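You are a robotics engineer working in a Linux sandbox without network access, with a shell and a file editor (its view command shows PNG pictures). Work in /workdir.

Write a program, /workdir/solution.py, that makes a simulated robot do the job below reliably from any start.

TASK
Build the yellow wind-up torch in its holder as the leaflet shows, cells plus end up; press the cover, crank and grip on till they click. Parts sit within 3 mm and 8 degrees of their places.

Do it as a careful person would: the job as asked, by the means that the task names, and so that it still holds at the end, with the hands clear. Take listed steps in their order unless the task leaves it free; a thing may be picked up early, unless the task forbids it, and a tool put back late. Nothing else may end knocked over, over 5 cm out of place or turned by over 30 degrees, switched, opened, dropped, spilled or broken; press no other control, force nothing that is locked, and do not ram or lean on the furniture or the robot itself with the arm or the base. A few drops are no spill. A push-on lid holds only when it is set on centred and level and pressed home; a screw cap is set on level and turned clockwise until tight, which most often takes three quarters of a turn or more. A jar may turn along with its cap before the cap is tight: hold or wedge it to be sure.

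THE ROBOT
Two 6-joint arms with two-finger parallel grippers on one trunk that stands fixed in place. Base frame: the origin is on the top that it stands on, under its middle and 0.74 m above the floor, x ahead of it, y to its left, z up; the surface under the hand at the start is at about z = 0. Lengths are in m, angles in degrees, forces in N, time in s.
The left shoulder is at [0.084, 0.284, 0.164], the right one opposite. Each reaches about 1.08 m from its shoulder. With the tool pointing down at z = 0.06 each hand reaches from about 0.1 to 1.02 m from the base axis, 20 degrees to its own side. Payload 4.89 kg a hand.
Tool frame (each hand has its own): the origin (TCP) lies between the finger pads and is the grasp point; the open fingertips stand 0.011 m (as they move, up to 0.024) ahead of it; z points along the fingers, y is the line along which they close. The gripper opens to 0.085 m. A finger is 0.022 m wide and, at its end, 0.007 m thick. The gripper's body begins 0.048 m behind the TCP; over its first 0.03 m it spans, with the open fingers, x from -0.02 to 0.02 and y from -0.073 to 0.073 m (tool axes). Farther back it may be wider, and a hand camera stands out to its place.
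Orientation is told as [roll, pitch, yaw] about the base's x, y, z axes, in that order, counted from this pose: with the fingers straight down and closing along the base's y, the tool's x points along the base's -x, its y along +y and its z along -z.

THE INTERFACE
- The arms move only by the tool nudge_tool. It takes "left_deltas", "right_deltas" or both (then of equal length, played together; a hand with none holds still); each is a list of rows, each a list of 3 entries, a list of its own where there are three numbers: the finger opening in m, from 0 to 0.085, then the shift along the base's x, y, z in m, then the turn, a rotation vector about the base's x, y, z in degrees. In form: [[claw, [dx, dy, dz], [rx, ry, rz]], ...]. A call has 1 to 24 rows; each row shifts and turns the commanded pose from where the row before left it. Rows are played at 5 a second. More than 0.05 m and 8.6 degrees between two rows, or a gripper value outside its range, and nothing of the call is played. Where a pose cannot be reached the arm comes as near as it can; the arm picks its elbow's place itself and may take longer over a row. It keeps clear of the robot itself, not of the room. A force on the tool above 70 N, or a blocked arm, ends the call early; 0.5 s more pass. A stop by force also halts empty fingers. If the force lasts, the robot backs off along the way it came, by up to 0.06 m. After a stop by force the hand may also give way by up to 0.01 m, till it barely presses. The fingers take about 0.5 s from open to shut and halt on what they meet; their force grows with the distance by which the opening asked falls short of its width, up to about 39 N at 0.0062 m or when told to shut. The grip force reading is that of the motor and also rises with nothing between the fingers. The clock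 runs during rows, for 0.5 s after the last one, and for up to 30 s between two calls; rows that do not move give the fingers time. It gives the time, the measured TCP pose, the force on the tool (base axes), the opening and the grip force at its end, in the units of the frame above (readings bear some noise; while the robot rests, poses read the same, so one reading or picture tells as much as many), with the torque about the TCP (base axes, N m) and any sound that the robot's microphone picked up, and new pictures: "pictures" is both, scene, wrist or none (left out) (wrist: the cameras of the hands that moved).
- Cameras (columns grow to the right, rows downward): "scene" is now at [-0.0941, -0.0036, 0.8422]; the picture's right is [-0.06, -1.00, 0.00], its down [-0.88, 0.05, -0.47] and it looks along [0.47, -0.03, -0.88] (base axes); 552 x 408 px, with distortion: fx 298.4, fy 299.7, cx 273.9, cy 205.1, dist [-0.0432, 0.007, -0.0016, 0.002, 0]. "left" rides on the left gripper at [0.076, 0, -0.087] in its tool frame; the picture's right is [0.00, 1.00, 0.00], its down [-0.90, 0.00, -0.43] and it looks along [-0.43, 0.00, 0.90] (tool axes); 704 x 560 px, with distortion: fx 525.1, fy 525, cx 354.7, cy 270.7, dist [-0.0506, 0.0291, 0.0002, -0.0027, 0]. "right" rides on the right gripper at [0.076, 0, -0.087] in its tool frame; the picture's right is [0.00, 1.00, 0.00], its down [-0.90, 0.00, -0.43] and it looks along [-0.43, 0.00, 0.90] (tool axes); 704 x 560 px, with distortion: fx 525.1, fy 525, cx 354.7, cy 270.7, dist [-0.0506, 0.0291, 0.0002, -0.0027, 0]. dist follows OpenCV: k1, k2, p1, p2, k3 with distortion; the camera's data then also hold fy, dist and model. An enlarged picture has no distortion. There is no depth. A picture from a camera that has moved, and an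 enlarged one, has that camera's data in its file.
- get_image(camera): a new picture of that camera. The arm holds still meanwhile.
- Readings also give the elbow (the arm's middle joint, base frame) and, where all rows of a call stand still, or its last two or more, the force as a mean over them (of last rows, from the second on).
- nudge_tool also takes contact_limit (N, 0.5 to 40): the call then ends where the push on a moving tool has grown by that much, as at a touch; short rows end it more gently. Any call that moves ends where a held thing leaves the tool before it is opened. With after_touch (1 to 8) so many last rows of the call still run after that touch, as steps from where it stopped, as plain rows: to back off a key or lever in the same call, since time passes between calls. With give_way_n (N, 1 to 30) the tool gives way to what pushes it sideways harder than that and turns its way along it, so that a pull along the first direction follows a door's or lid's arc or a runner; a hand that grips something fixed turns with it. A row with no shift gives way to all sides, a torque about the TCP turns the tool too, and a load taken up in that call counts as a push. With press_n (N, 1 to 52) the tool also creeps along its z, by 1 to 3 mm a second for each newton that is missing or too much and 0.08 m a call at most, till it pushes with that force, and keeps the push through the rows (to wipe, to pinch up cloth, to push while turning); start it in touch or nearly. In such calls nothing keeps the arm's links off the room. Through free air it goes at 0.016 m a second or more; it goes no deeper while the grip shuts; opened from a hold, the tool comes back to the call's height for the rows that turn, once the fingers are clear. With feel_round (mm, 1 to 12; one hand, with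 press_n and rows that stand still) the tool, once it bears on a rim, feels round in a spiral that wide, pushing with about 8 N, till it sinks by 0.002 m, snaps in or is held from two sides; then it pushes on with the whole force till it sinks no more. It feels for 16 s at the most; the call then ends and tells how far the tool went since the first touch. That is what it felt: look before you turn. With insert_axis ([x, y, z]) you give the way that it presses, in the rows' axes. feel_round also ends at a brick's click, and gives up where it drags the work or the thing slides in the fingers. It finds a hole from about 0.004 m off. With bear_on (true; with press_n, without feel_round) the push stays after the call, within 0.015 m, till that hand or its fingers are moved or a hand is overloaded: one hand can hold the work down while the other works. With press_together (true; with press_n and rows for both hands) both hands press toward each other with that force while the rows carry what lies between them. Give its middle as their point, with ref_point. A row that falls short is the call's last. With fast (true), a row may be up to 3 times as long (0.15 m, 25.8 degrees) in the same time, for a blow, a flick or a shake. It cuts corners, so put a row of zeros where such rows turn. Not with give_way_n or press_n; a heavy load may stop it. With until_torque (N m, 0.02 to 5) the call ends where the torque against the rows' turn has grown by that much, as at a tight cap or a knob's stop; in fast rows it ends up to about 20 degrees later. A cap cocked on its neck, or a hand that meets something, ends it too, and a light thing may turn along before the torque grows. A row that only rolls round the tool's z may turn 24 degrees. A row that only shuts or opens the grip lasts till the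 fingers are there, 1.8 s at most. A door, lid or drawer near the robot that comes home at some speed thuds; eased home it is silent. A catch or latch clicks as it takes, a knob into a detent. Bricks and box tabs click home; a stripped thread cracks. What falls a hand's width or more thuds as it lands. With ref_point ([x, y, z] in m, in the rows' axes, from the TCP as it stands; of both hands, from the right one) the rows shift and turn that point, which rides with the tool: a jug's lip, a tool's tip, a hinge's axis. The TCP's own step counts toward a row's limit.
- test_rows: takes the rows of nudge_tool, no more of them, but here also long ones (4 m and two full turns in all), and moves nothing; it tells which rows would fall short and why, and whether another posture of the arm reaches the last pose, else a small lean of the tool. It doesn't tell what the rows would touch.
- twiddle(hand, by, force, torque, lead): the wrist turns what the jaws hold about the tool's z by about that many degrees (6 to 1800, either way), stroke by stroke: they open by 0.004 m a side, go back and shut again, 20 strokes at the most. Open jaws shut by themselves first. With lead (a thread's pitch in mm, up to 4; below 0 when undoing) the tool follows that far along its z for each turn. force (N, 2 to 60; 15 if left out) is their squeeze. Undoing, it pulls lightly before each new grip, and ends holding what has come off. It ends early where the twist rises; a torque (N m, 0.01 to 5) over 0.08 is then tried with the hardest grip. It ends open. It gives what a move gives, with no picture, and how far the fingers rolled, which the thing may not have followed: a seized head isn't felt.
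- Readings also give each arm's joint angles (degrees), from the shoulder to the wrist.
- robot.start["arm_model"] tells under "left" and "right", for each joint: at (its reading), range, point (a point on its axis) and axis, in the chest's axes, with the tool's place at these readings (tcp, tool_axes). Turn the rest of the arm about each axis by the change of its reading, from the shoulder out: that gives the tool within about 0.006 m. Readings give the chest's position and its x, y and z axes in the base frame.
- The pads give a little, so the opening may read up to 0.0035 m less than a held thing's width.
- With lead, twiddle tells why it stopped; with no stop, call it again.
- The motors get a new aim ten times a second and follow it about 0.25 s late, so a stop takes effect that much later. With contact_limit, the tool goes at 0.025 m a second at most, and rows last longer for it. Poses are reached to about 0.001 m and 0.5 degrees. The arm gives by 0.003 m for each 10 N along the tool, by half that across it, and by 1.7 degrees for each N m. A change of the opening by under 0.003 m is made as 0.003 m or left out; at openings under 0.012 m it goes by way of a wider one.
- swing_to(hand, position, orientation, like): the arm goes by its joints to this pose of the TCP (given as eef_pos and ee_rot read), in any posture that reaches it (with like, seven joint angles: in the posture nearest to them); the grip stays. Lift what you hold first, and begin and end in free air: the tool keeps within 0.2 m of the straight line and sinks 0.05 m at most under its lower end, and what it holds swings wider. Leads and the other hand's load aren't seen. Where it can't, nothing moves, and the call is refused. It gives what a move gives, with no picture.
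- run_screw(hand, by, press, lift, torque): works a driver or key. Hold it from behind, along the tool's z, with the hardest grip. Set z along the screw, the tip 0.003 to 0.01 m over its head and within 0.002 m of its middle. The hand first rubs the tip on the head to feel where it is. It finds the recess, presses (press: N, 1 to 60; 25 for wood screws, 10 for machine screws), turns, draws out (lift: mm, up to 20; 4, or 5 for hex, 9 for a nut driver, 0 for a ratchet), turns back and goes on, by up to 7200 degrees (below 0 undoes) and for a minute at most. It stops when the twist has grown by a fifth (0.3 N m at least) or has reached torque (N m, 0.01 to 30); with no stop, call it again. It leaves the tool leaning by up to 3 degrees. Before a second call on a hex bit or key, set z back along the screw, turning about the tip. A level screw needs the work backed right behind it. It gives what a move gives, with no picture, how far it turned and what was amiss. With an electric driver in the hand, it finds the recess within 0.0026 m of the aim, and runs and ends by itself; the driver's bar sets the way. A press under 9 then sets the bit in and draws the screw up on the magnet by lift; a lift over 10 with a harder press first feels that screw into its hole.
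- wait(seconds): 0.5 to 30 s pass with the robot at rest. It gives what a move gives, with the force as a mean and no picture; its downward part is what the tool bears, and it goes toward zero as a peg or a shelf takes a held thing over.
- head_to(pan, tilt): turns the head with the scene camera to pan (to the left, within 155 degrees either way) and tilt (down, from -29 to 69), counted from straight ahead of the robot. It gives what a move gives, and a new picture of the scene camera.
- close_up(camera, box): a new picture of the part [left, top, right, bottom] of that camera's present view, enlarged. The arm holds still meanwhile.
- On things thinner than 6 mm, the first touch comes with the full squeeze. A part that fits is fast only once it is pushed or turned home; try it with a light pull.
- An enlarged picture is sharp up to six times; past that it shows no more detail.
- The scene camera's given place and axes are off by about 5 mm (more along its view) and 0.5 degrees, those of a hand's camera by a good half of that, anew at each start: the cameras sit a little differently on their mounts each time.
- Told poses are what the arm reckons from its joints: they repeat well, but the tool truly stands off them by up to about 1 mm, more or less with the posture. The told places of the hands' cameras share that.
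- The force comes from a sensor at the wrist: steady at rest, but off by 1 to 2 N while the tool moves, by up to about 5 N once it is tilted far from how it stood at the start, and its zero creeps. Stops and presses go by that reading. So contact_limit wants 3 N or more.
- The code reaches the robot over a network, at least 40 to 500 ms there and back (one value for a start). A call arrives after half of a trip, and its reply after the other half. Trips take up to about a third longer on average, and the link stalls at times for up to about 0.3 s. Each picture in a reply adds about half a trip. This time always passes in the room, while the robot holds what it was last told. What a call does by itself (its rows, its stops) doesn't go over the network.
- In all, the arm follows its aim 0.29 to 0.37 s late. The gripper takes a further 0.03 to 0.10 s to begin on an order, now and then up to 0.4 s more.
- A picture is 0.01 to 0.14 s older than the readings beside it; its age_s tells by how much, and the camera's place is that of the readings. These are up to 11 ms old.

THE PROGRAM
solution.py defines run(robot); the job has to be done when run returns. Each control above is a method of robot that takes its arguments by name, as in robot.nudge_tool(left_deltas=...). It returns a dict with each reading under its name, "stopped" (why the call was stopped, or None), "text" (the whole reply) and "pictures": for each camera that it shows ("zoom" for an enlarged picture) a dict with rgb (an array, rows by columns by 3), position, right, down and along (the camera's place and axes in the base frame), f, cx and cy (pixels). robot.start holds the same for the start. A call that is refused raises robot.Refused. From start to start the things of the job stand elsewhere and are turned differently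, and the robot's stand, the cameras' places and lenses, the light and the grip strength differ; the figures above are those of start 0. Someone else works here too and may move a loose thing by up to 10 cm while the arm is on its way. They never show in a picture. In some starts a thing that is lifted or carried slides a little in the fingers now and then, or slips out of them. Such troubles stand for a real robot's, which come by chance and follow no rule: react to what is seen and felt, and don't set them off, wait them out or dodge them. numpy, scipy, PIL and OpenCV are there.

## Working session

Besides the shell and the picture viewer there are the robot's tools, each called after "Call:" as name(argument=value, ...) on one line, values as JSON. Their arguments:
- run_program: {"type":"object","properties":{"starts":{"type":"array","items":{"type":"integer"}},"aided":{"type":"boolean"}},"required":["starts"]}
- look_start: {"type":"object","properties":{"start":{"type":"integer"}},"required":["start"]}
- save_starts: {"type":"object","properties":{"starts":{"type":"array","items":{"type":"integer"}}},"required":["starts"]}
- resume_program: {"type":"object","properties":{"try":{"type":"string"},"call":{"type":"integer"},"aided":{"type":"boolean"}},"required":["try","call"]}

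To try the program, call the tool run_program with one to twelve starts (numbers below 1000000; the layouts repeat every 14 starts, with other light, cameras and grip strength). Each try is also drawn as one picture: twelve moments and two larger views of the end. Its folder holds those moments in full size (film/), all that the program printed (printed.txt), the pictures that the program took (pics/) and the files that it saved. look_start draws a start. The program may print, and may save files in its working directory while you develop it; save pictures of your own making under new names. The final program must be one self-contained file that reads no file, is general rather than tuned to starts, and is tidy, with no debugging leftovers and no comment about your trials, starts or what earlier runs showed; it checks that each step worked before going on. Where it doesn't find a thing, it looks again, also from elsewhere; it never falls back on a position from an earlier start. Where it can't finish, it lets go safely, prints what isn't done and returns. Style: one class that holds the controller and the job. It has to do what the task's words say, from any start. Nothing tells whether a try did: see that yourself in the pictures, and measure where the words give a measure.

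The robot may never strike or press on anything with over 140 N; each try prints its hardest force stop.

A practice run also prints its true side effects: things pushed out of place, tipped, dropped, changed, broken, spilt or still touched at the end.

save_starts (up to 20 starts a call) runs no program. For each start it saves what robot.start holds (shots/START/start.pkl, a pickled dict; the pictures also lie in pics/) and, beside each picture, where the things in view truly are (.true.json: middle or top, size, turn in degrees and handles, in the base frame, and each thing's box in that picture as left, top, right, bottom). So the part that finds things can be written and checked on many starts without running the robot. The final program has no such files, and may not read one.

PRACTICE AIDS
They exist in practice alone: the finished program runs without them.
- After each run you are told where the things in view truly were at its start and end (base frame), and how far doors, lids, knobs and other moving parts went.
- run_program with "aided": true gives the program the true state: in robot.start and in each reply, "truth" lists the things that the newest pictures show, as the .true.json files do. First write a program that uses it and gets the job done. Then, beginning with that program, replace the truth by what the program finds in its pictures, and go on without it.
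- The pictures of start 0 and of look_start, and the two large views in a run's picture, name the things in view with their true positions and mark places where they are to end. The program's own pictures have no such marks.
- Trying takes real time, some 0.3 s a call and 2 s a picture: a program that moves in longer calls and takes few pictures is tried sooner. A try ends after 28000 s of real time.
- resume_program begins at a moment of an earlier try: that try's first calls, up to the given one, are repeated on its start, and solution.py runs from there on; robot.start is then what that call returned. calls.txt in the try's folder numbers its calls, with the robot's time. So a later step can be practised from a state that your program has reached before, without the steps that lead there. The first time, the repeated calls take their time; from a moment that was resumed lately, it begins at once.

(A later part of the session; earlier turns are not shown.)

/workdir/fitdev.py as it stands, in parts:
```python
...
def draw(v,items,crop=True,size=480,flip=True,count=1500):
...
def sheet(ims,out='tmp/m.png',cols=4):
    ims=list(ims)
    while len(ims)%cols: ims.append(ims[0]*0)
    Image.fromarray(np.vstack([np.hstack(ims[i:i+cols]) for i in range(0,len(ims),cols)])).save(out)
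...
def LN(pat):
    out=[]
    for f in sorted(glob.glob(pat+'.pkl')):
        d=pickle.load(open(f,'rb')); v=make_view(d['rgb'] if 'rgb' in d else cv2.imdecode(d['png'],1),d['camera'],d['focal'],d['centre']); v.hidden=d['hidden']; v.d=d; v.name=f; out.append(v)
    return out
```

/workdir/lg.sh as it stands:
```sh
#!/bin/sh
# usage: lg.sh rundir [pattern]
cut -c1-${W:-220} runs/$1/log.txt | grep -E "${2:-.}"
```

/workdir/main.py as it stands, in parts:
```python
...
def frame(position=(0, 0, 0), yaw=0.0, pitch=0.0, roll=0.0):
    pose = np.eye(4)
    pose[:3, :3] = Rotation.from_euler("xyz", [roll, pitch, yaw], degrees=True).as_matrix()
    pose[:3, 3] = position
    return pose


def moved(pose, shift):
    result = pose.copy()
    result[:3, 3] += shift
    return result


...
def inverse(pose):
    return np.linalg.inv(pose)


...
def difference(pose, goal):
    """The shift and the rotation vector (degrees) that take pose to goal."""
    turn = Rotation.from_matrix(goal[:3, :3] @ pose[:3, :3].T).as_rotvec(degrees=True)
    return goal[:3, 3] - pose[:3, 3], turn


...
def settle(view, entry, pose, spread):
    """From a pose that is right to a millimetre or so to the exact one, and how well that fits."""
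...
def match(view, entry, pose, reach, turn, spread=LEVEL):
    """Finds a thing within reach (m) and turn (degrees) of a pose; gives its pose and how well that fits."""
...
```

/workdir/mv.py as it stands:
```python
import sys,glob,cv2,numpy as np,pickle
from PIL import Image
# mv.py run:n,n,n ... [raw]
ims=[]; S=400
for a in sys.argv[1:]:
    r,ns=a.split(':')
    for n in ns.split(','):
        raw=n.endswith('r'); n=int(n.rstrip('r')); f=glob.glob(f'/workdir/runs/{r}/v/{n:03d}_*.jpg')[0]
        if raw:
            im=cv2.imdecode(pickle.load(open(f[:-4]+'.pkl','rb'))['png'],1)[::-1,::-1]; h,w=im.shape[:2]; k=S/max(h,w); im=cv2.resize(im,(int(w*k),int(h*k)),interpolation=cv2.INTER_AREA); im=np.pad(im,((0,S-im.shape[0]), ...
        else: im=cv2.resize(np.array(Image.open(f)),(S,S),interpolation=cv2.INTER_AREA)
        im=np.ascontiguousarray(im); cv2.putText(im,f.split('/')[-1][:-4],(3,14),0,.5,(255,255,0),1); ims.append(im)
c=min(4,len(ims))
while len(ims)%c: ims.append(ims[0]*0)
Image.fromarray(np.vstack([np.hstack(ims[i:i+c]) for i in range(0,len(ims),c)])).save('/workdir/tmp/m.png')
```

```bash
cd /workdir && W=170 ./lg.sh 031_start77 '.' | awk '$1>=2638' | grep -vE 'slide|places|room|views|host' | cut -c1-150 | head -70; echo; W=170 ./lg.sh 031_start78 '.' | grep -A200 'found crank' | grep -vE 'places|room|views' | cut -c1-150 | head -50
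```

```text
2638   270 inspect button score 0.63 [134.4 51.2 33.0 y-90.3 t0.0]
2638   inspect [-0.2 0.6 0.0 y0.0 t0.0]
2638 == lens ('left', True) cost 3.82 seating True [0.0 0.0 39.5 y0.0 t0.0] [134.3 77.9 11.0 y90.0 t0.0]
2648   272 take lens score 0.47 [285.6 95.3 4.0 y56.5 t0.0]
2657 width 38.1 [-0.1 -1.7  2.8]
2657   273 sight_hold lens score 0.34 [287.6 97.3 4.0 y56.5 t0.0]
2657   in hand [-0.2 -0.2 -39.7 y0.0 t0.1] bias [0.0 0.0 0.0 y0.0 t0.0]
2665   274 check_hold lens score 0.38 [134.9 78.7 67.6 y89.6 t0.8]
2670   near [-0.3 0.3 16.2 y-0.2 t0.7]
2674 heard None stopped stopped in row 13 (left hand): the force on the tool changed by as much as was asked; the commanded pose now lies on the row's
2674   low [-0.5 0.1 6.2 y-0.2 t0.7] [ 0.  -0.3  1.2]
2674   275 check_hold lens score 0.39 [134.2 77.4 16.9 y89.7 t0.6]
2674   offset [-0.5 0.1 6.2 y-0.2 t0.7] [ 0.  -0.3  1.2]
2687   press -2.18 [ 0.3 -0.7 -0.3] 0
2690 home True
2691   276 inspect lens score 0.42 [135.3 77.6 11.0 y90.0 t0.0]
2691   inspect [-0.1 -1.0 -0.0 y-0.0 t0.0]
2691 == reflector ('left', True) cost 7.46 seating True [-3.0 0.0 38.7 y0.0 t0.0] [134.4 65.3 11.0 y90.0 t0.0]
2699   278 take reflector score 0.72 [186.6 198.5 0.0 y89.4 t0.0]
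2707 width 36.0 [ 0.  -0.8  0.6]
2707   279 sight_hold reflector score 0.62 [186.1 198.8 0.0 y89.4 t0.0]
2707   in hand [3.5 0.1 -39.2 y-0.1 t0.0] bias [-0.9 -0.1 1.5 y-0.5 t0.7]
2714 DROPPED reflector [154.2 117.6 60.2 y87.4 t0.3]
2728   281 fits_near reflector score 0.75 [153.9 152.8 6.9 y80.5 t89.4]
2728 found reflector [153.9 152.8 7.5 y80.5 t89.4] guided None
2728 == reflector ('left', True) cost 24.39 seating False [21.0 -0.0 18.6 y-0.0 t75.4] None
2746   282 take reflector score 0.75 [153.5 152.7 7.6 y-99.2 t89.4]
2746 == reflector ('left', True) cost 24.26 seating False [-21.0 -0.0 18.6 y180.0 t75.4] None
2750   283 take reflector score 0.73 [153.6 152.7 7.5 y80.9 t89.4]
2750 == reflector ('left', True) cost 24.39 seating False [21.0 0.0 18.6 y-0.0 t75.4] None
2754   284 take reflector score 0.73 [153.5 152.5 7.6 y80.9 t89.4]
2763 width 36.0 [ 1.  -1.2  0.6]
2763   285 sight_hold reflector score 0.57 [153.3 153.4 7.6 y81.0 t89.4]
2763   in hand [13.3 0.2 -25.1 y0.5 t75.2] bias [0.7 -0.2 0.6 y0.3 t0.4]
2766 put down reflector [271.3 -37.7 1.3 y60.1 t11.2] [279.8 -23.4 24.3 y60.0 t64.0] 4.98
2774   286 check_hold reflector score 0.68 [272.6 -37.0 69.1 y60.6 t11.1]
2783   near [0.5 -0.1 3.0 y-0.1 t0.7]
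2785 heard None stopped stopped in row 6 (left hand): the force on the tool changed by as much as was asked; the commanded pose now lies on the row's 
2785   low [-0.3 0.0 -0.7 y-0.1 t0.4] [-3.  -5.1  1.2]
2785   287 check_hold reflector score 0.65 [271.7 -37.4 1.5 y60.5 t11.7]
2785   offset [-0.3 0.0 -0.7 y-0.1 t0.4] [-3.  -5.1  1.2]
2828   289 fits_near reflector score 0.73 [270.5 -37.9 0.1 y60.2 t0.3]
2828 found reflector [270.5 -37.9 0.0 y60.2 t0.0] guided None
2828 == reflector ('right', False) cost 7.71 seating True [-3.0 0.0 38.7 y0.0 t0.0] [134.4 65.2 11.0 y90.0 t0.0]
2849   291 take reflector score 0.83 [270.6 -38.3 0.0 y60.4 t0.0]
2860 width 36.0 [-0.4 -1.8  1.7]
2860   292 sight_hold reflector score 0.72 [270.5 -37.8 0.0 y60.4 t0.0]
2860   in hand [2.9 0.0 -39.0 y-0.0 t0.2] bias [-0.2 -0.0 0.2 y-0.2 t0.3]
2868   293 check_hold reflector score 0.69 [135.2 64.7 67.6 y89.4 t0.7]
2874 heard None stopped stopped in row 11 (right hand): the force on the tool changed by as much as was asked; the commanded pose now lies on the row'
2876   294 check_hold reflector score 0.69 [133.8 65.2 67.3 y89.4 t0.1]
2881 heard None stopped stopped in row 11 (right hand): the force on the tool changed by as much as was asked; the commanded pose now lies on the row'
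2884   295 check_hold reflector score 0.68 [133.8 65.3 67.4 y89.9 t0.5]
2889 heard None stopped stopped in row 11 (right hand): the force on the tool changed by as much as was asked; the commanded pose now lies on the row'
2892   296 check_hold reflector score 0.69 [133.8 66.1 67.4 y89.4 t0.5]
2896 heard None stopped stopped in row 11 (right hand): the force on the tool changed by as much as was asked; the commanded pose now lies on the row'
2898 put down reflector [290.0 -20.0 0.0 y90.0 t0.0] [290.1 -23.0 39.0 y90.0 t0.2] 0.5
2905   297 check_hold reflector score 0.66 [289.5 -19.8 64.8 y89.8 t0.6]
2915   near [0.1 -0.0 2.9 y0.3 t0.5]
2917 heard None stopped stopped in row 6 (right hand): the force on the tool changed by as much as was asked; the commanded pose now lies on the row's
2917   low [0.3 -0.1 0.1 y0.3 t0.5] [-0.3 -1.5  1.4]
2917   298 check_hold reflector score 0.72 [290.1 -19.8 0.3 y90.0 t0.7]
2917   offset [0.3 -0.1 0.1 y0.3 t0.5] [-0.3 -1.5  1.4]
2921 == reflector ('left', True) cost 9.31 seating True [-3.0 0.0 38.7 y0.0 t0.0] [134.0 65.3 11.0 y90.0 t0.0]
2948   300 take reflector score 0.76 [290.3 -20.1 0.0 y90.4 t0.0]
2958 width 36.0 [-0.3 -0.8  0.7]
2958   301 sight_hold reflector score 0.63 [290.3 -19.7 0.0 y90.4 t0.0]
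2958   in hand [3.0 0.0 -38.5 y-0.0 t0.2] bias [-0.8 -0.1 1.3 y-0.4 t0.6]
2967   302 check_hold reflector score 0.70 [133.7 64.0 65.8 y89.4 t0.7]
2974 heard None stopped stopped in row 11 (left hand): the force on the tool changed by as much as was asked; the commanded pose now lies on the row's

1292 found crank [138.5 -201.5 0.0 y-100.1 t0.0] guided None
1292 == crank ('left', False) cost 5.3 seating True [30.0 0.0 32.1 y30.0 t0.0] [170.2 -9.7 47.0 y-89.8 t0.0]
1307   155 sight_host red gear score 0.74 [170.1 -9.3 30.0 y-89.9 t0.0]
1307   host alone [0.3 0.3 0.0 y-0.0 t0.0] 0.77
1307   156 sight_host red gear score 0.77 [170.3 -9.6 30.0 y-89.9 t0.0]
1311   157 take crank score 0.84 [138.8 -201.6 0.0 y-100.2 t0.0]
1319 width 4.9 [-0.1 -0.5  0. ]
1319   158 sight_hold crank score 0.70 [139.1 -201.7 0.0 y-101.2 t0.0]
1319   in hand [-25.6 15.4 -32.2 y-30.9 t0.1] bias [-0.2 -0.2 0.5 y0.1 t0.2]
1328   159 check_hold crank score 0.71 [170.4 -9.1 67.3 y-91.8 t0.3]
1328   slide 0.25 [ 0.43 -0.04 -0.08] [-0.07 -0.05 -0.75]
1333   near [-0.1 0.3 11.4 y-0.1 t0.3]
1336   low [1.3 -0.1 -0.9 y-0.1 t0.3] [-1.1 -1.6  4.2]
1337   160 check_hold crank score 0.56 [171.0 -9.8 47.2 y-91.4 t1.1]
1337   slide 0.59 [0.88 0.11 0.36] [ 1.05 -0.1  -1.56]
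1337   offset [0.4 0.9 -0.3 y-1.7 t0.9] [-0.8 -1.6  0.3]
1348 heard None stopped stopped in row 15 (left hand): the force on the tool changed by as much as was asked; the commanded pose now lies on the row's
1348   press 1.13 [-0.2 -0.3  0.6] 1
1349   press 0.93 [-0.7  0.6  4.6] 1
1350   press 0.63 [-1.1  1.2  9.4] 1
1351   press 0.43 [-1.2  1.6 12.5] 1
1352 heard snap stopped None
1352   press -0.67 [-2.1  4.3 16.2] 2
1355 home True
1355 == grip ('left', False) cost 0.59 seating True [0.0 0.0 28.2 y-70.0 t0.0] [170.4 -39.6 54.0 y-89.9 t0.0]
1359   161 sight_host crank score 0.62 [170.2 -9.7 47.0 y-89.9 t0.0]
1359   host alone [0.6 -0.3 0.0 y3.8 t0.0] 0.62
1359   162 sight_host crank score 0.62 [169.9 -10.3 47.0 y-86.1 t0.0]
1363   163 take grip score 0.92 [108.9 -209.9 0.0 y0.0 t0.0]
1372 width 14.0 [-0.6 -0.5 -0.2]
1372   164 sight_hold grip score 0.77 [109.3 -209.8 0.0 y0.0 t0.0]
1372   in hand [-0.3 0.1 -28.6 y69.8 t0.4] bias [-0.2 0.5 0.6 y0.0 t0.5]
1380   165 check_hold grip score 0.71 [170.0 -39.5 74.2 y-20.1 t0.2]
1380   slide 0.01 [ 0.01 -0.11 -0.13] [-0.05 -0.03 -0.  ]
1386   near [0.1 0.2 11.6 y66.0 t0.5]
1390   low [0.9 0.9 0.2 y66.0 t0.5] [-0.6  0.6  3.9]
1391   166 check_hold grip score 0.74 [172.9 -40.6 54.9 y-20.1 t1.0]
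1391   slide 0.01 [-0.01 -0.01 -0.03] [ 0.03  0.04 -0.  ]
1391   offset [0.9 1.0 0.3 y66.0 t0.5] [-0.5  0.6  1.7]
1402   press -0.07 [-1. -1.  4.] 2
1403   press -0.37 [-1.2 -0.2  9.1] 2
1404   press -0.57 [-1.3 -0.7 11.7] 2
1405   press -1.07 [-1.9 -0.2 16.4] 2
1406 heard snap stopped None
1406   press -1.87 [-1.9  1.9 20.4] 3
1409 home True
1416 real time 1823 cpu 296 {'swing_to': (34, 46), 'head_to': (3, 4), 'close_up': (188, 130), 'test_rows': (139, 133), 'nudge_tool': (449, 878), 'wait
```

```bash
cd /workdir && python mv.py 031_start77:272,273,274,275,276,276r,272r,293r && cat src/45_survey.py
```

```text
# Finding things anywhere on the table.

def overhead(views, low, high, size=0.7 * MM):
    """One view straight down on a stretch of the table, from views that were taken from the same place."""
    camera = frame(views[0].camera[:3, 3], roll=180)
    x, y = np.meshgrid(np.arange(low[0], high[0], size), np.arange(high[1], low[1], -size))
    rgb, inside = np.zeros((*x.shape, 3), np.uint8), np.zeros(x.shape)
    for view in views:
        view = coarsened(view, frame(view.camera[:3, 3] * (1, 1, 0)), 0.7 * size / MM)
        pixels = project(view, np.dstack([x, y, 0 * x]))
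        margin = np.minimum(pixels, np.array(view.rgb.shape[1::-1]) - 1 - pixels).min(axis=2)
        rgb[margin > inside] = sample(view.rgb, pixels)[margin > inside]
        inside = np.maximum(inside, margin)
    rgb[inside <= 0] = np.median(rgb[inside > 0], axis=0)
    view = make_view(rgb, camera, camera[2, 3] / size, ((camera[0, 3] - low[0]) / size, (high[1] - camera[1, 3]) / size))
    view.free = ndimage.binary_erosion(inside > 0, iterations=3)
    view.tints = tints_of(view)
    return view


def tints_of(view):
    """Brightness, redness and blueness, as logarithms of their ratios to those of the view's free table."""
    logs = np.log(cv2.GaussianBlur(view.rgb.astype(np.float32), (0, 0), 0.8) + 12)
    logs -= np.median(logs[view.free], axis=0)
    return np.dstack([logs.mean(axis=2), logs[..., 0] - logs[..., 1], logs[..., 2] - logs[..., 1]])


def silhouette(view, triangles, margin=0.0):
    """The pixels that some triangles cover, widened by a margin (m)."""
    mask = np.zeros(view.rgb.shape[:2], np.uint8)
    for corners in np.rint(project(view, triangles)).clip(-9999, 9999).astype(np.int32):
        cv2.fillConvexPoly(mask, corners, 1)
    return cv2.distanceTransform(1 - mask, cv2.DIST_L2, 3) <= margin * view.focal / view.camera[2, 3]


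def hide(view, triangles, margin):
    """Marks something as known: it may hide other things, and none of them is looked for there."""
    view.hidden = [*view.hidden, triangles]
    view.free &= ~silhouette(view, triangles, margin)


def likeness(tints, entry):
    return np.max([np.exp(-(((tints - mean) / scatter) ** 2).sum(axis=-1) / 2) for mean, scatter in entry.tints], axis=0)


def guesses(view, entry, count=6):
    """Rough poses of a thing at the spots of an overhead view where its colour is strongest."""
    length, middle = (entry.high - entry.low)[:2].max(), (entry.high + entry.low) / 2
    span = length * view.focal / view.camera[2, 3]
    cue = likeness(view.tints, entry) * view.free
    if likeness(np.zeros(3), entry) > 0.01:
        cue *= cv2.dilate(edge_maps(view).max(axis=0), np.ones((5, 5))) ** 3
    cue = cv2.GaussianBlur(cue, (0, 0), span / 4)
    for peak in [peak for peak in summits(cue, int(0.7 * span))[:count] if cue[tuple(peak)] > 0.03]:
        spot = frame(back_project(view, peak[::-1], middle[2]) * (1, 1, 0))
        yaws = turns_of(entry, entry.period / 2, max(1.5 * MM, length / 45))
        poses = [pose @ frame(-middle * (1, 1, 0)) for pose in turned(spot, yaws)]
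        yield search(coarsened(view, spot, length / MM / 70), entry.afar, poses, length / 4 + 4 * MM)[0]


def match_either_way(view, entry, pose, reach, turn, spread=LEVEL):
    """Like match, but a thing with unlike ends may also lie the other way round."""
    fits = [match(view, entry, pose, reach, turn, spread)]
    if entry.period == 360:
        other = fits[0][0] @ frame((entry.low + entry.high) * (1, 1, 0), 180)
        fits.append(match(view, entry, other, 8 * MM, 3, spread))
    if DEBUG and len(fits) > 1: DEBUG.append(('ways', fits[0][1], fits[1][1]))
    return max(fits, key=lambda fit: fit[1])


def recognise(view, entry, poses, spread=LEVEL):
    """The best of some rough poses, made exact, at which a thing's edges and colours are there; else None."""
    best, best_merit = None, 0.0
    for pose in poses:
        pose, score = match_either_way(view, entry, pose, (11 if entry.large else 3) * MM, 3, spread)
        covered = silhouette(view, apply(pose, entry.rough.triangles))
        seen = covered & view.free
        colour = likeness(view.tints[seen], entry).mean() if seen.sum() > 0.2 * covered.sum() else 0
        merit = score * min(1.0, colour / 0.4) * in_picture(view, project(view, apply(pose, corners_of(entry)))).all()
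        if DEBUG: DEBUG.append((pose, score, colour, merit))
        if merit > max(0.4, best_merit):
            best, best_merit = pose, merit
        if best_merit > 0.62 and not DEBUG:
            break
    return best


def find_loose(view, names, earlier):
    """The poses of some things that stand upright in an overhead view, or in the slots of the rest."""
    poses = {}

    def look_for(name, seeds):
        pose = recognise(view, KINDS[name], seeds) if name in names and name not in poses else None
        if pose is not None:
            poses[name] = pose
            for other in ("board", "lens") if name == "rest" else ():
                look_for(other, [pose @ slot for slot in SLOTS])
            hide(view, apply(pose, KINDS[name].rough.triangles), 2 * MM)

    for name, pose in earlier.items():
        look_for(name, [pose])
    for name in names:
        look_for(name, guesses(view, KINDS[name]))
    return poses


def find_holder(view):
    """The holder's pose; its height, which follows from its size, tells how far off the camera's height is."""
    entry, spread = KINDS["holder"], (3, 3, 8, 0.02, 0.02, 2)
    pose = recognise(view, entry, guesses(view, entry))
    if pose is None:
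        return None
    spots = [back_project(view, project(view, pose[:3, 3]), height * MM) for height in (-20, -10, 0, 10, 20)]
    fits = [match_either_way(view, entry, frame(spot, yaw_of(pose)), 2 * MM, 0, spread) for spot in spots]
    return max(fits, key=lambda fit: fit[1])[0]


def find_leaflet(wide, holder):
    """The leaflet stands at the holder's side and faces it; its pose is that of its lower edge."""
    seed = holder @ frame((0, 0.21, 0), 90)
    view = overhead([wide], seed[:2, 3] - 0.4, seed[:2, 3] + 0.4, 3 * MM)
    view.hidden = [ROBOT_SHAPE.triangles]
    pose, score = search(view, LEAFLET_FOOT, turned(seed, np.arange(-14, 14.1, 0.7)), 0.1)
    return pose if score > 0.35 else None
```

View /workdir/tmp/m.png

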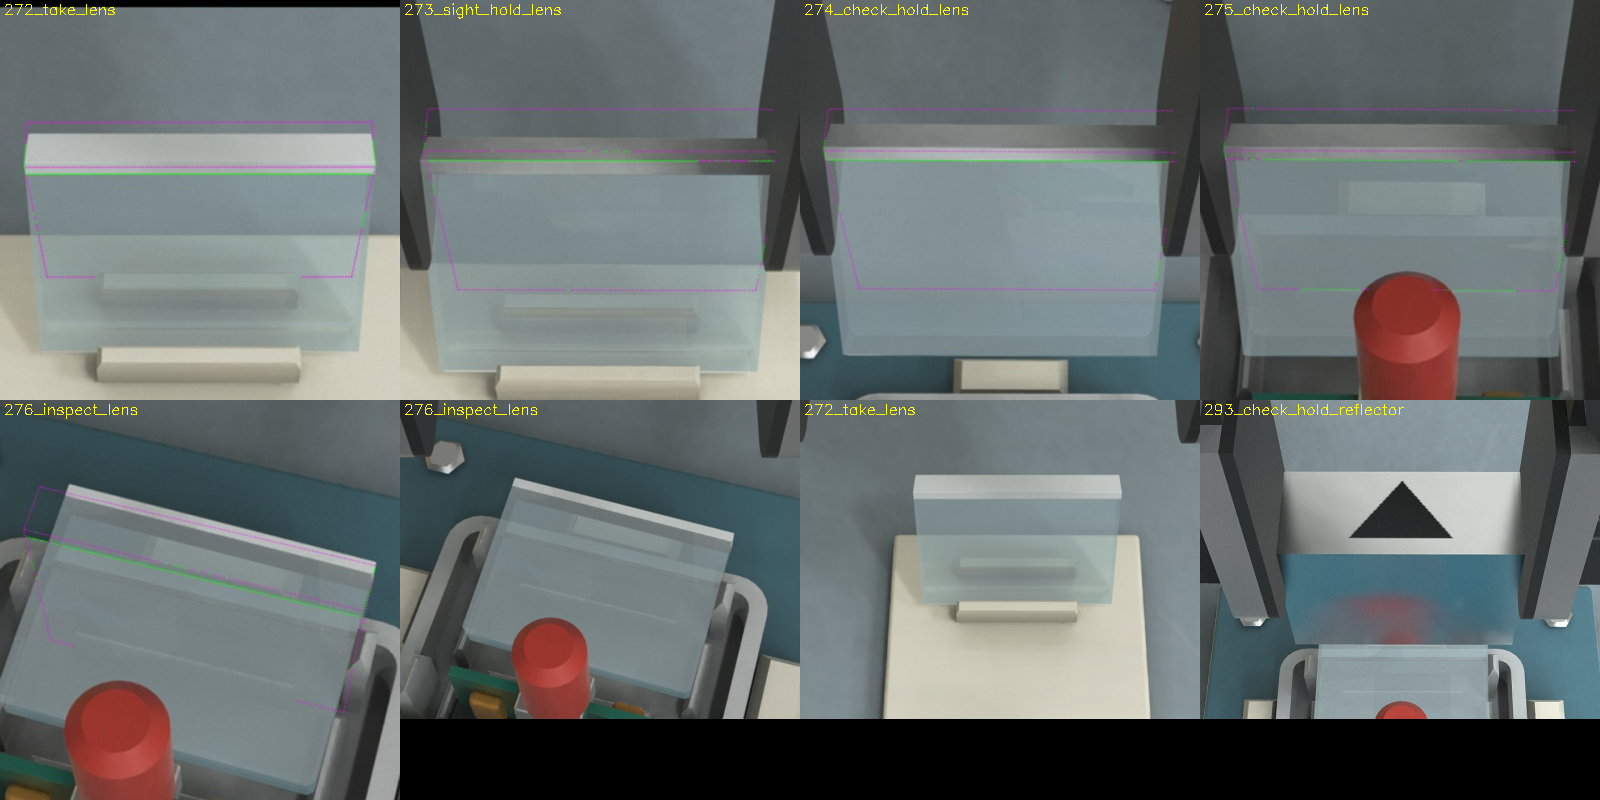

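```bash
cd /workdir && cat > tmp/sc.py <<'E'
import re,glob,sys,numpy as np,collections
D=collections.defaultdict(list)
for f in sum([glob.glob(f'/workdir/runs/{p}*/log.txt') for p in sys.argv[1:]],[]):
    for l in open(f):
        m=re.match(r'\d+ +(\d+) (take|sight_hold|check_hold|inspect) (.*) score ([\d.]+) .* t([\d.]+)\]',l)
        if m and float(m[5])<4: D[(re.sub(r' \d','',m[3]),m[2])].append(float(m[4]))
for n in dict.fromkeys(k[0] for k in D):
    print(f'{n:11}',' | '.join(f"{t[:5]} n{len(D[n,t])} "+' '.join('%2.0f'%(100*x) for x in [*sorted(D[n,t])[:3],np.median(D[n,t])]) for t in('take','sight_hold','check_hold','inspect') if D[n,t]))
E
python tmp/sc.py 028 030 031; grep -h 'inspect \[' runs/03*/log.txt | awk '{print $3,$4}' | tr -d '[' | awk '{printf "%.1f\n", sqrt($1*$1+$2*$2)}' | sort -n | tail -8 | tr '\n' ' '; grep -h -B1 'home' runs/03*/log.txt | grep press | cut -c1-50 | awk '{print $3}' | sort -n | tr '\n' ' '
```

```text
case        take n35 19 58 63 72 | sight n34 48 56 57 66 | check n68 30 31 31 68 | inspe n23 61 61 61 68
cell        take n78  4  6 47 69 | sight n74 52 53 55 67 | check n123 47 47 49 61 | inspe n58 48 48 53 62
dynamo      take n25 14 51 56 66 | sight n23  9 11 61 69 | check n32 57 59 61 68 | inspe n16 63 64 64 67
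reflector   take n29 62 69 69 81 | sight n20 56 62 63 69 | check n32 53 53 54 69 | inspe n7 62 73 75 75
white gear  take n22 72 72 72 75 | sight n22 62 63 64 68 | check n34 46 48 48 54 | inspe n16 62 62 63 64
crank       take n10 67 70 71 74 | sight n10 62 63 66 70 | check n10 39 56 61 70
blue gear   take n20 61 63 64 72 | sight n20 57 59 59 63 | check n30 40 41 43 52 | inspe n15 53 54 54 58
board       take n18 65 68 72 79 | sight n18 53 56 57 62 | check n22 54 59 62 66 | inspe n11 68 70 70 73
button      take n15 81 85 87 90 | sight n15 57 59 60 65 | check n20 47 49 51 56 | inspe n10 63 70 71 72
red gear    take n20 57 61 63 69 | sight n19 47 48 49 58 | check n28 42 44 45 49 | inspe n14 52 57 57 60
cover       take n16 32 34 37 75 | sight n13 49 71 75 82 | check n22 61 61 61 63
lens        take n15 47 53 58 74 | sight n15 34 54 54 65 | check n18 38 39 66 78 | inspe n9 42 57 57 63
grip        take n9 79 88 89 91 | sight n9 65 67 70 74 | check n8 61 65 65 68
0.9 1.0 1.0 1.0 1.1 1.1 1.1 1.2 -2.18 -1.87 -1.87 -1.17 -1.17 -0.77 -0.77 -0.77 -0.77 -0.67 -0.57 -0.56 -0.47 -0.27 -0.07 
```

```bash
cd /workdir && grep -E '(sight_hold dynamo score 0.[01])|(check_hold case score 0.3)|(check_hold crank score 0.3)|(take lens score 0.5)|(sight_hold lens score 0.5)|(inspect lens score 0.5)' runs/0[23][018]*/log.txt | cut -c1-120; grep -B12 'check_hold case score 0.3' runs/031_start77/log.txt | cut -c1-140 | head -20
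```

```text
runs/020_start33/log.txt:658   78 take lens score 0.55 [23.5 -122.6 4.0 y82.2 t0.0]
runs/028_start57/log.txt:860   87 inspect lens score 0.57 [165.3 -79.1 11.0 y89.9 t0.0]
runs/028_start64/log.txt:624   75 sight_hold lens score 0.54 [-6.1 -132.8 4.0 y70.8 t0.0]
runs/028_start66/log.txt:417   43 sight_hold dynamo score 0.09 [82.9 48.7 -0.4 y-13.8 t0.0]
runs/028_start66/log.txt:670   61 sight_hold dynamo score 0.11 [83.0 49.2 -0.4 y9.2 t0.0]
runs/028_start67/log.txt:641   80 inspect lens score 0.57 [165.4 -78.8 11.0 y90.3 t0.0]
runs/030_start72/log.txt:770   95 check_hold crank score 0.39 [169.5 -10.6 46.9 y-89.3 t0.8]
runs/031_start75/log.txt:1100   103 take lens score 0.58 [24.8 -123.7 4.0 y82.3 t0.0]
runs/031_start75/log.txt:1111   104 sight_hold lens score 0.54 [24.7 -123.7 4.0 y82.4 t0.0]
runs/031_start77/log.txt:543   49 check_hold case score 0.30 [230.1 -176.9 41.8 y-30.2 t0.3]
runs/031_start77/log.txt:553   50 check_hold case score 0.32 [309.9 198.3 42.4 y-89.9 t0.5]
runs/031_start77/log.txt:563   51 check_hold case score 0.31 [169.1 -162.0 42.3 y150.0 t0.7]
runs/031_start77/log.txt:573   52 check_hold case score 0.31 [308.5 180.0 41.7 y89.4 t0.7]
runs/031_start78/log.txt:1106   133 take lens score 0.53 [98.3 -111.9 0.0 y82.9 t0.0]
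500   offset [-0.2 -0.1 0.1 y0.0 t0.1] [-0.1 -0.3  0.5]
504 == case ('right', False) cost 19.46 seating False [0.0 0.0 23.6 y180.0 t0.0] None
514   46 take case score 0.75 [250.2 -160.0 0.0 y-179.9 t0.0]
523 width 55.9 [-0.6 -0.3  0. ]
523   47 sight_hold case score 0.69 [250.4 -159.9 0.0 y-179.8 t0.0]
523   in hand [0.2 -0.0 -23.7 y-180.0 t0.2] bias [0.1 0.0 0.2 y-0.0 t0.2]
526 put down case [250.0 -160.0 0.0 y-180.0 t0.0] [249.7 -159.9 23.7 y0.0 t0.2] 0.44
529   48 check_hold case score 0.69 [250.0 -160.3 41.7 y179.7 t0.2]
529   slide 0.02 [-0.02  0.    0.02] [0.05 0.01 0.  ]
529   room [54.13 60.57] [5.11]
534 heard None stopped stopped in row 2 (right hand): the force on the tool changed by as much as was asked; the commanded pose now lies on 
536 put down case [228.5 -178.5 0.0 y-30.0 t0.0] [228.7 -178.7 23.7 y150.0 t0.2] 1.12
543   49 check_hold case score 0.30 [230.1 -176.9 41.8 y-30.2 t0.3]
543   slide 1.31 [ 0.62  0.82 -0.04] [-0.04  0.46 -0.11]
543 put down case [310.0 200.0 0.0 y-90.0 t0.0] [309.9 199.7 23.7 y90.0 t0.2] 1.49
553   50 check_hold case score 0.32 [309.9 198.3 42.4 y-89.9 t0.5]
553   slide 1.34 [ 1.06 -0.19 -0.03] [ 0.41  0.3  -0.16]
553 put down case [171.5 -161.5 0.0 y150.0 t0.0] [171.3 -161.3 23.7 y-30.0 t0.2] 1.74
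563   51 check_hold case score 0.31 [169.1 -162.0 42.3 y150.0 t0.7]
563   slide 1.1 [-0.64 -0.8  -0.24] [-0.69 -0.13 -0.15]
```

```bash
cd /workdir && for f in runs/0[23]*/log.txt; do grep -B1 -E '^[0-9]+ +slide' $f | grep -v '^--' | paste - - | awk -v f=$(basename $(dirname $f)) '{for(i=1;i<=NF;i++) if($i=="slide" && $(i+1)>0.8) print f,$0}' | sed 's/check_hold//; s/score//; s/  */ /g' | cut -c1-170; done; python mv.py 031_start77:48,49,50,51
```

```text
020_start21 126 10 place case 0.64 [134.0 14.3 38.9 y89.8 t3.6]	126 slide 2.44 [-0.05 0.38 -2.45] [ 3.27 0.02 -0.06]
020_start38 733 96 place crank 0.47 [170.9 -8.5 52.6 y-89.2 t3.7]	733 slide 0.96 [-1.25 0.5 -0.15] [ 3.07 -1.12 0.63]
027_start50 98 10 case 0.30 [163.5 -13.5 41.9 y-89.9 t1.5]	98 slide 0.95 [-0.97 -0.19 -0.44] [0.77 0.88 0.25]
027_start50 107 11 case 0.29 [309.2 199.6 41.5 y-89.4 t1.0]	107 slide 0.97 [-0.96 -0.19 -0.56] [0.7 0.86 0.26]
027_start50 113 12 case 0.28 [310.1 19.4 41.0 y-89.8 t0.7]	113 slide 1.01 [-0.93 -0.12 -0.56] [0.99 0.67 0.3 ]
027_start50 120 13 case 0.29 [292.4 219.1 41.4 y150.5 t1.2]	120 slide 1.02 [ 0.41 0.97 -0.12] [ 0.19 -1.27 0.32]
027_start50 127 14 case 0.28 [310.7 20.5 42.3 y90.3 t1.0]	127 slide 0.97 [ 0.93 0.15 -0.36] [-0.8 -0.41 0.31]
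027_start50 138 15 case 0.31 [292.1 236.9 42.6 y-0.0 t0.9]	138 slide 0.96 [ 0.12 -0.91 -0.47] [-0.59 0.86 0.32]
031_start73 1158 123 lens 0.82 [165.2 -78.1 66.2 y-90.4 t1.3]	1158 slide 0.85 [-0.09 -0.31 -1.54] [-0.71 0.15 0.05]
031_start73 1822 186 cover 0.44 [277.5 0.4 139.8 y-16.1 t88.2]	1822 slide 0.87 [1.43 0.06 0.21] [0.11 2.25 0.01]
031_start73 1859 188 cover 0.46 [278.5 7.1 139.3 y-32.3 t88.7]	1859 slide 1.13 [-0.1 -0.03 -0.71] [0.44 0.62 0.25]
031_start73 1868 189 cover 0.46 [277.7 6.4 75.5 y-40.5 t87.0]	1868 slide 1.15 [-0.51 0.25 -0.26] [0.24 1.37 0.18]
031_start73 1878 190 cover 0.47 [279.5 14.4 138.7 y-0.2 t89.5]	1878 slide 0.87 [ 0.4 0.28 -1.48] [ 0.38 -0.49 -0.04]
031_start73 1886 191 cover 0.48 [276.9 12.5 74.5 y6.2 t87.8]	1886 slide 1.49 [-1.35 -1.38 0.61] [-1.48 1.37 1.99]
031_start77 543 49 case 0.30 [230.1 -176.9 41.8 y-30.2 t0.3]	543 slide 1.31 [ 0.62 0.82 -0.04] [-0.04 0.46 -0.11]
031_start77 553 50 case 0.32 [309.9 198.3 42.4 y-89.9 t0.5]	553 slide 1.34 [ 1.06 -0.19 -0.03] [ 0.41 0.3 -0.16]
031_start77 563 51 case 0.31 [169.1 -162.0 42.3 y150.0 t0.7]	563 slide 1.1 [-0.64 -0.8 -0.24] [-0.69 -0.13 -0.15]
031_start77 573 52 case 0.31 [308.5 180.0 41.7 y89.4 t0.7]	573 slide 1.12 [-1. 0.12 -0.22] [-0.67 0.32 -0.22]
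031_start77 2905 297 reflector 0.66 [289.5 -19.8 64.8 y89.8 t0.6]	2905 slide 2.05 [ 0.01 -0.02 -3.1 ] [ 0.04 -0.19 -0.23]
031_start77 2967 302 reflector 0.70 [133.7 64.0 65.8 y89.4 t0.7]	2967 slide 2.28 [ 0.08 -0.34 -2.62] [ 1.07 0.03 -0.14]
031_start80 1842 191 board 0.63 [255.9 -0.0 3.4 y-10.5 t87.4]	1842 slide 0.86 [ 0.02 -0.06 -1.48] [-0.46 -0.18 0.3 ]
```

```bash
cd /workdir && cat > tmp/s1.py <<'E'
import sys; sys.path.insert(0,'/workdir')
from dv import *
ims=[]
for run,n in (('027_start50',10),('031_start77',49),('031_start77',51),('031_start73',186),('030_start72',95),('031_start77',274)):
    v=LN(f'runs/{run}/v/{n:03d}_*')[0]; E=KINDS[v.d['name']]; P=v.d['pose']; H=v.d['tool']; t=time.time(); out=[]
    for drop in (0,2,4,6):
        for turn in (0,-5,5):
            Q=moved(H@frame((0,0,-.018),0,turn)@frame((0,0,.018))@inverse(H)@P,-drop*MM*UP); p,s=settle(v,E,Q,FREE); out.append((s,drop,turn,p))
    b=max(out,key=lambda o:o[0]); print(run,n,v.d['name'],' '.join('%2.0f'%(100*o[0]) for o in out),np.round(difference(inverse(H)@P,inverse(H)@b[3])[0]*1000,1),np.round(difference(inverse(H)@P,inverse(H)@b[3])[1],1),'%.1fs'%(time.time()-t))
    ims.append(draw(v,[(E.shape,b[3])],size=400))
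sheet(ims,cols=3)
E
python tmp/s1.py
```

```text
027_start50 10 case 33 43 30 67 47 32 67 34 36 47 36 38 [ 0.2 -1.  -3.4] [-1.   0.2 -0. ] 0.9s
031_start77 49 case 30 34 29 64 39 25 64 30 28 65 37 32 [ 0.1  1.  -3.8] [-0.2  0.3  0. ] 0.8s
031_start77 51 case 31 42 30 71 45 29 71 37 40 71 39 39 [ 0.1  1.  -3.6] [0.6 0.4 0.1] 0.8s
031_start73 186 cover 56 38 43 71 39 51 84 51 50 66 50 47 [-2.9 -0.  -3.1] [ 0.1 -0.3  0.3] 0.7s
030_start72 95 crank 73 74 55 74 63 50 20 22 27 20 20 21 [ 0.9 -0.5  0.3] [-2.5 -1.9 -0.2] 1.3s
031_start77 274 lens 38 36 40 38 25 42 31 30 35 27 27 41 [-0.8  0.  -1.8] [-0.9  4.5 -0.7] 1.2s
```

```bash
cd /workdir && ls && wc -l src/*
```

```text
__pycache__
ba.py
build.sh
dev.py
devsol.sh
dv.py
final.py
fitdev.py
geo.py
hd.py
kin.py
lg.sh
main.py
mont.py
mv.py
par.sh
pics
rs.py
runs
shots
solution.py
src
start0
sv.py
tmp
vm.py
    65 src/10_head.py
   198 src/20_arm.py
   124 src/30_shapes.py
   168 src/35_parts.py
   304 src/40_vision.py
   124 src/45_survey.py
   171 src/47_hunt.py
    95 src/50_grasps.py
   292 src/60_motion.py
   249 src/70_seeing.py
   453 src/80_job.py
  2243 total
```

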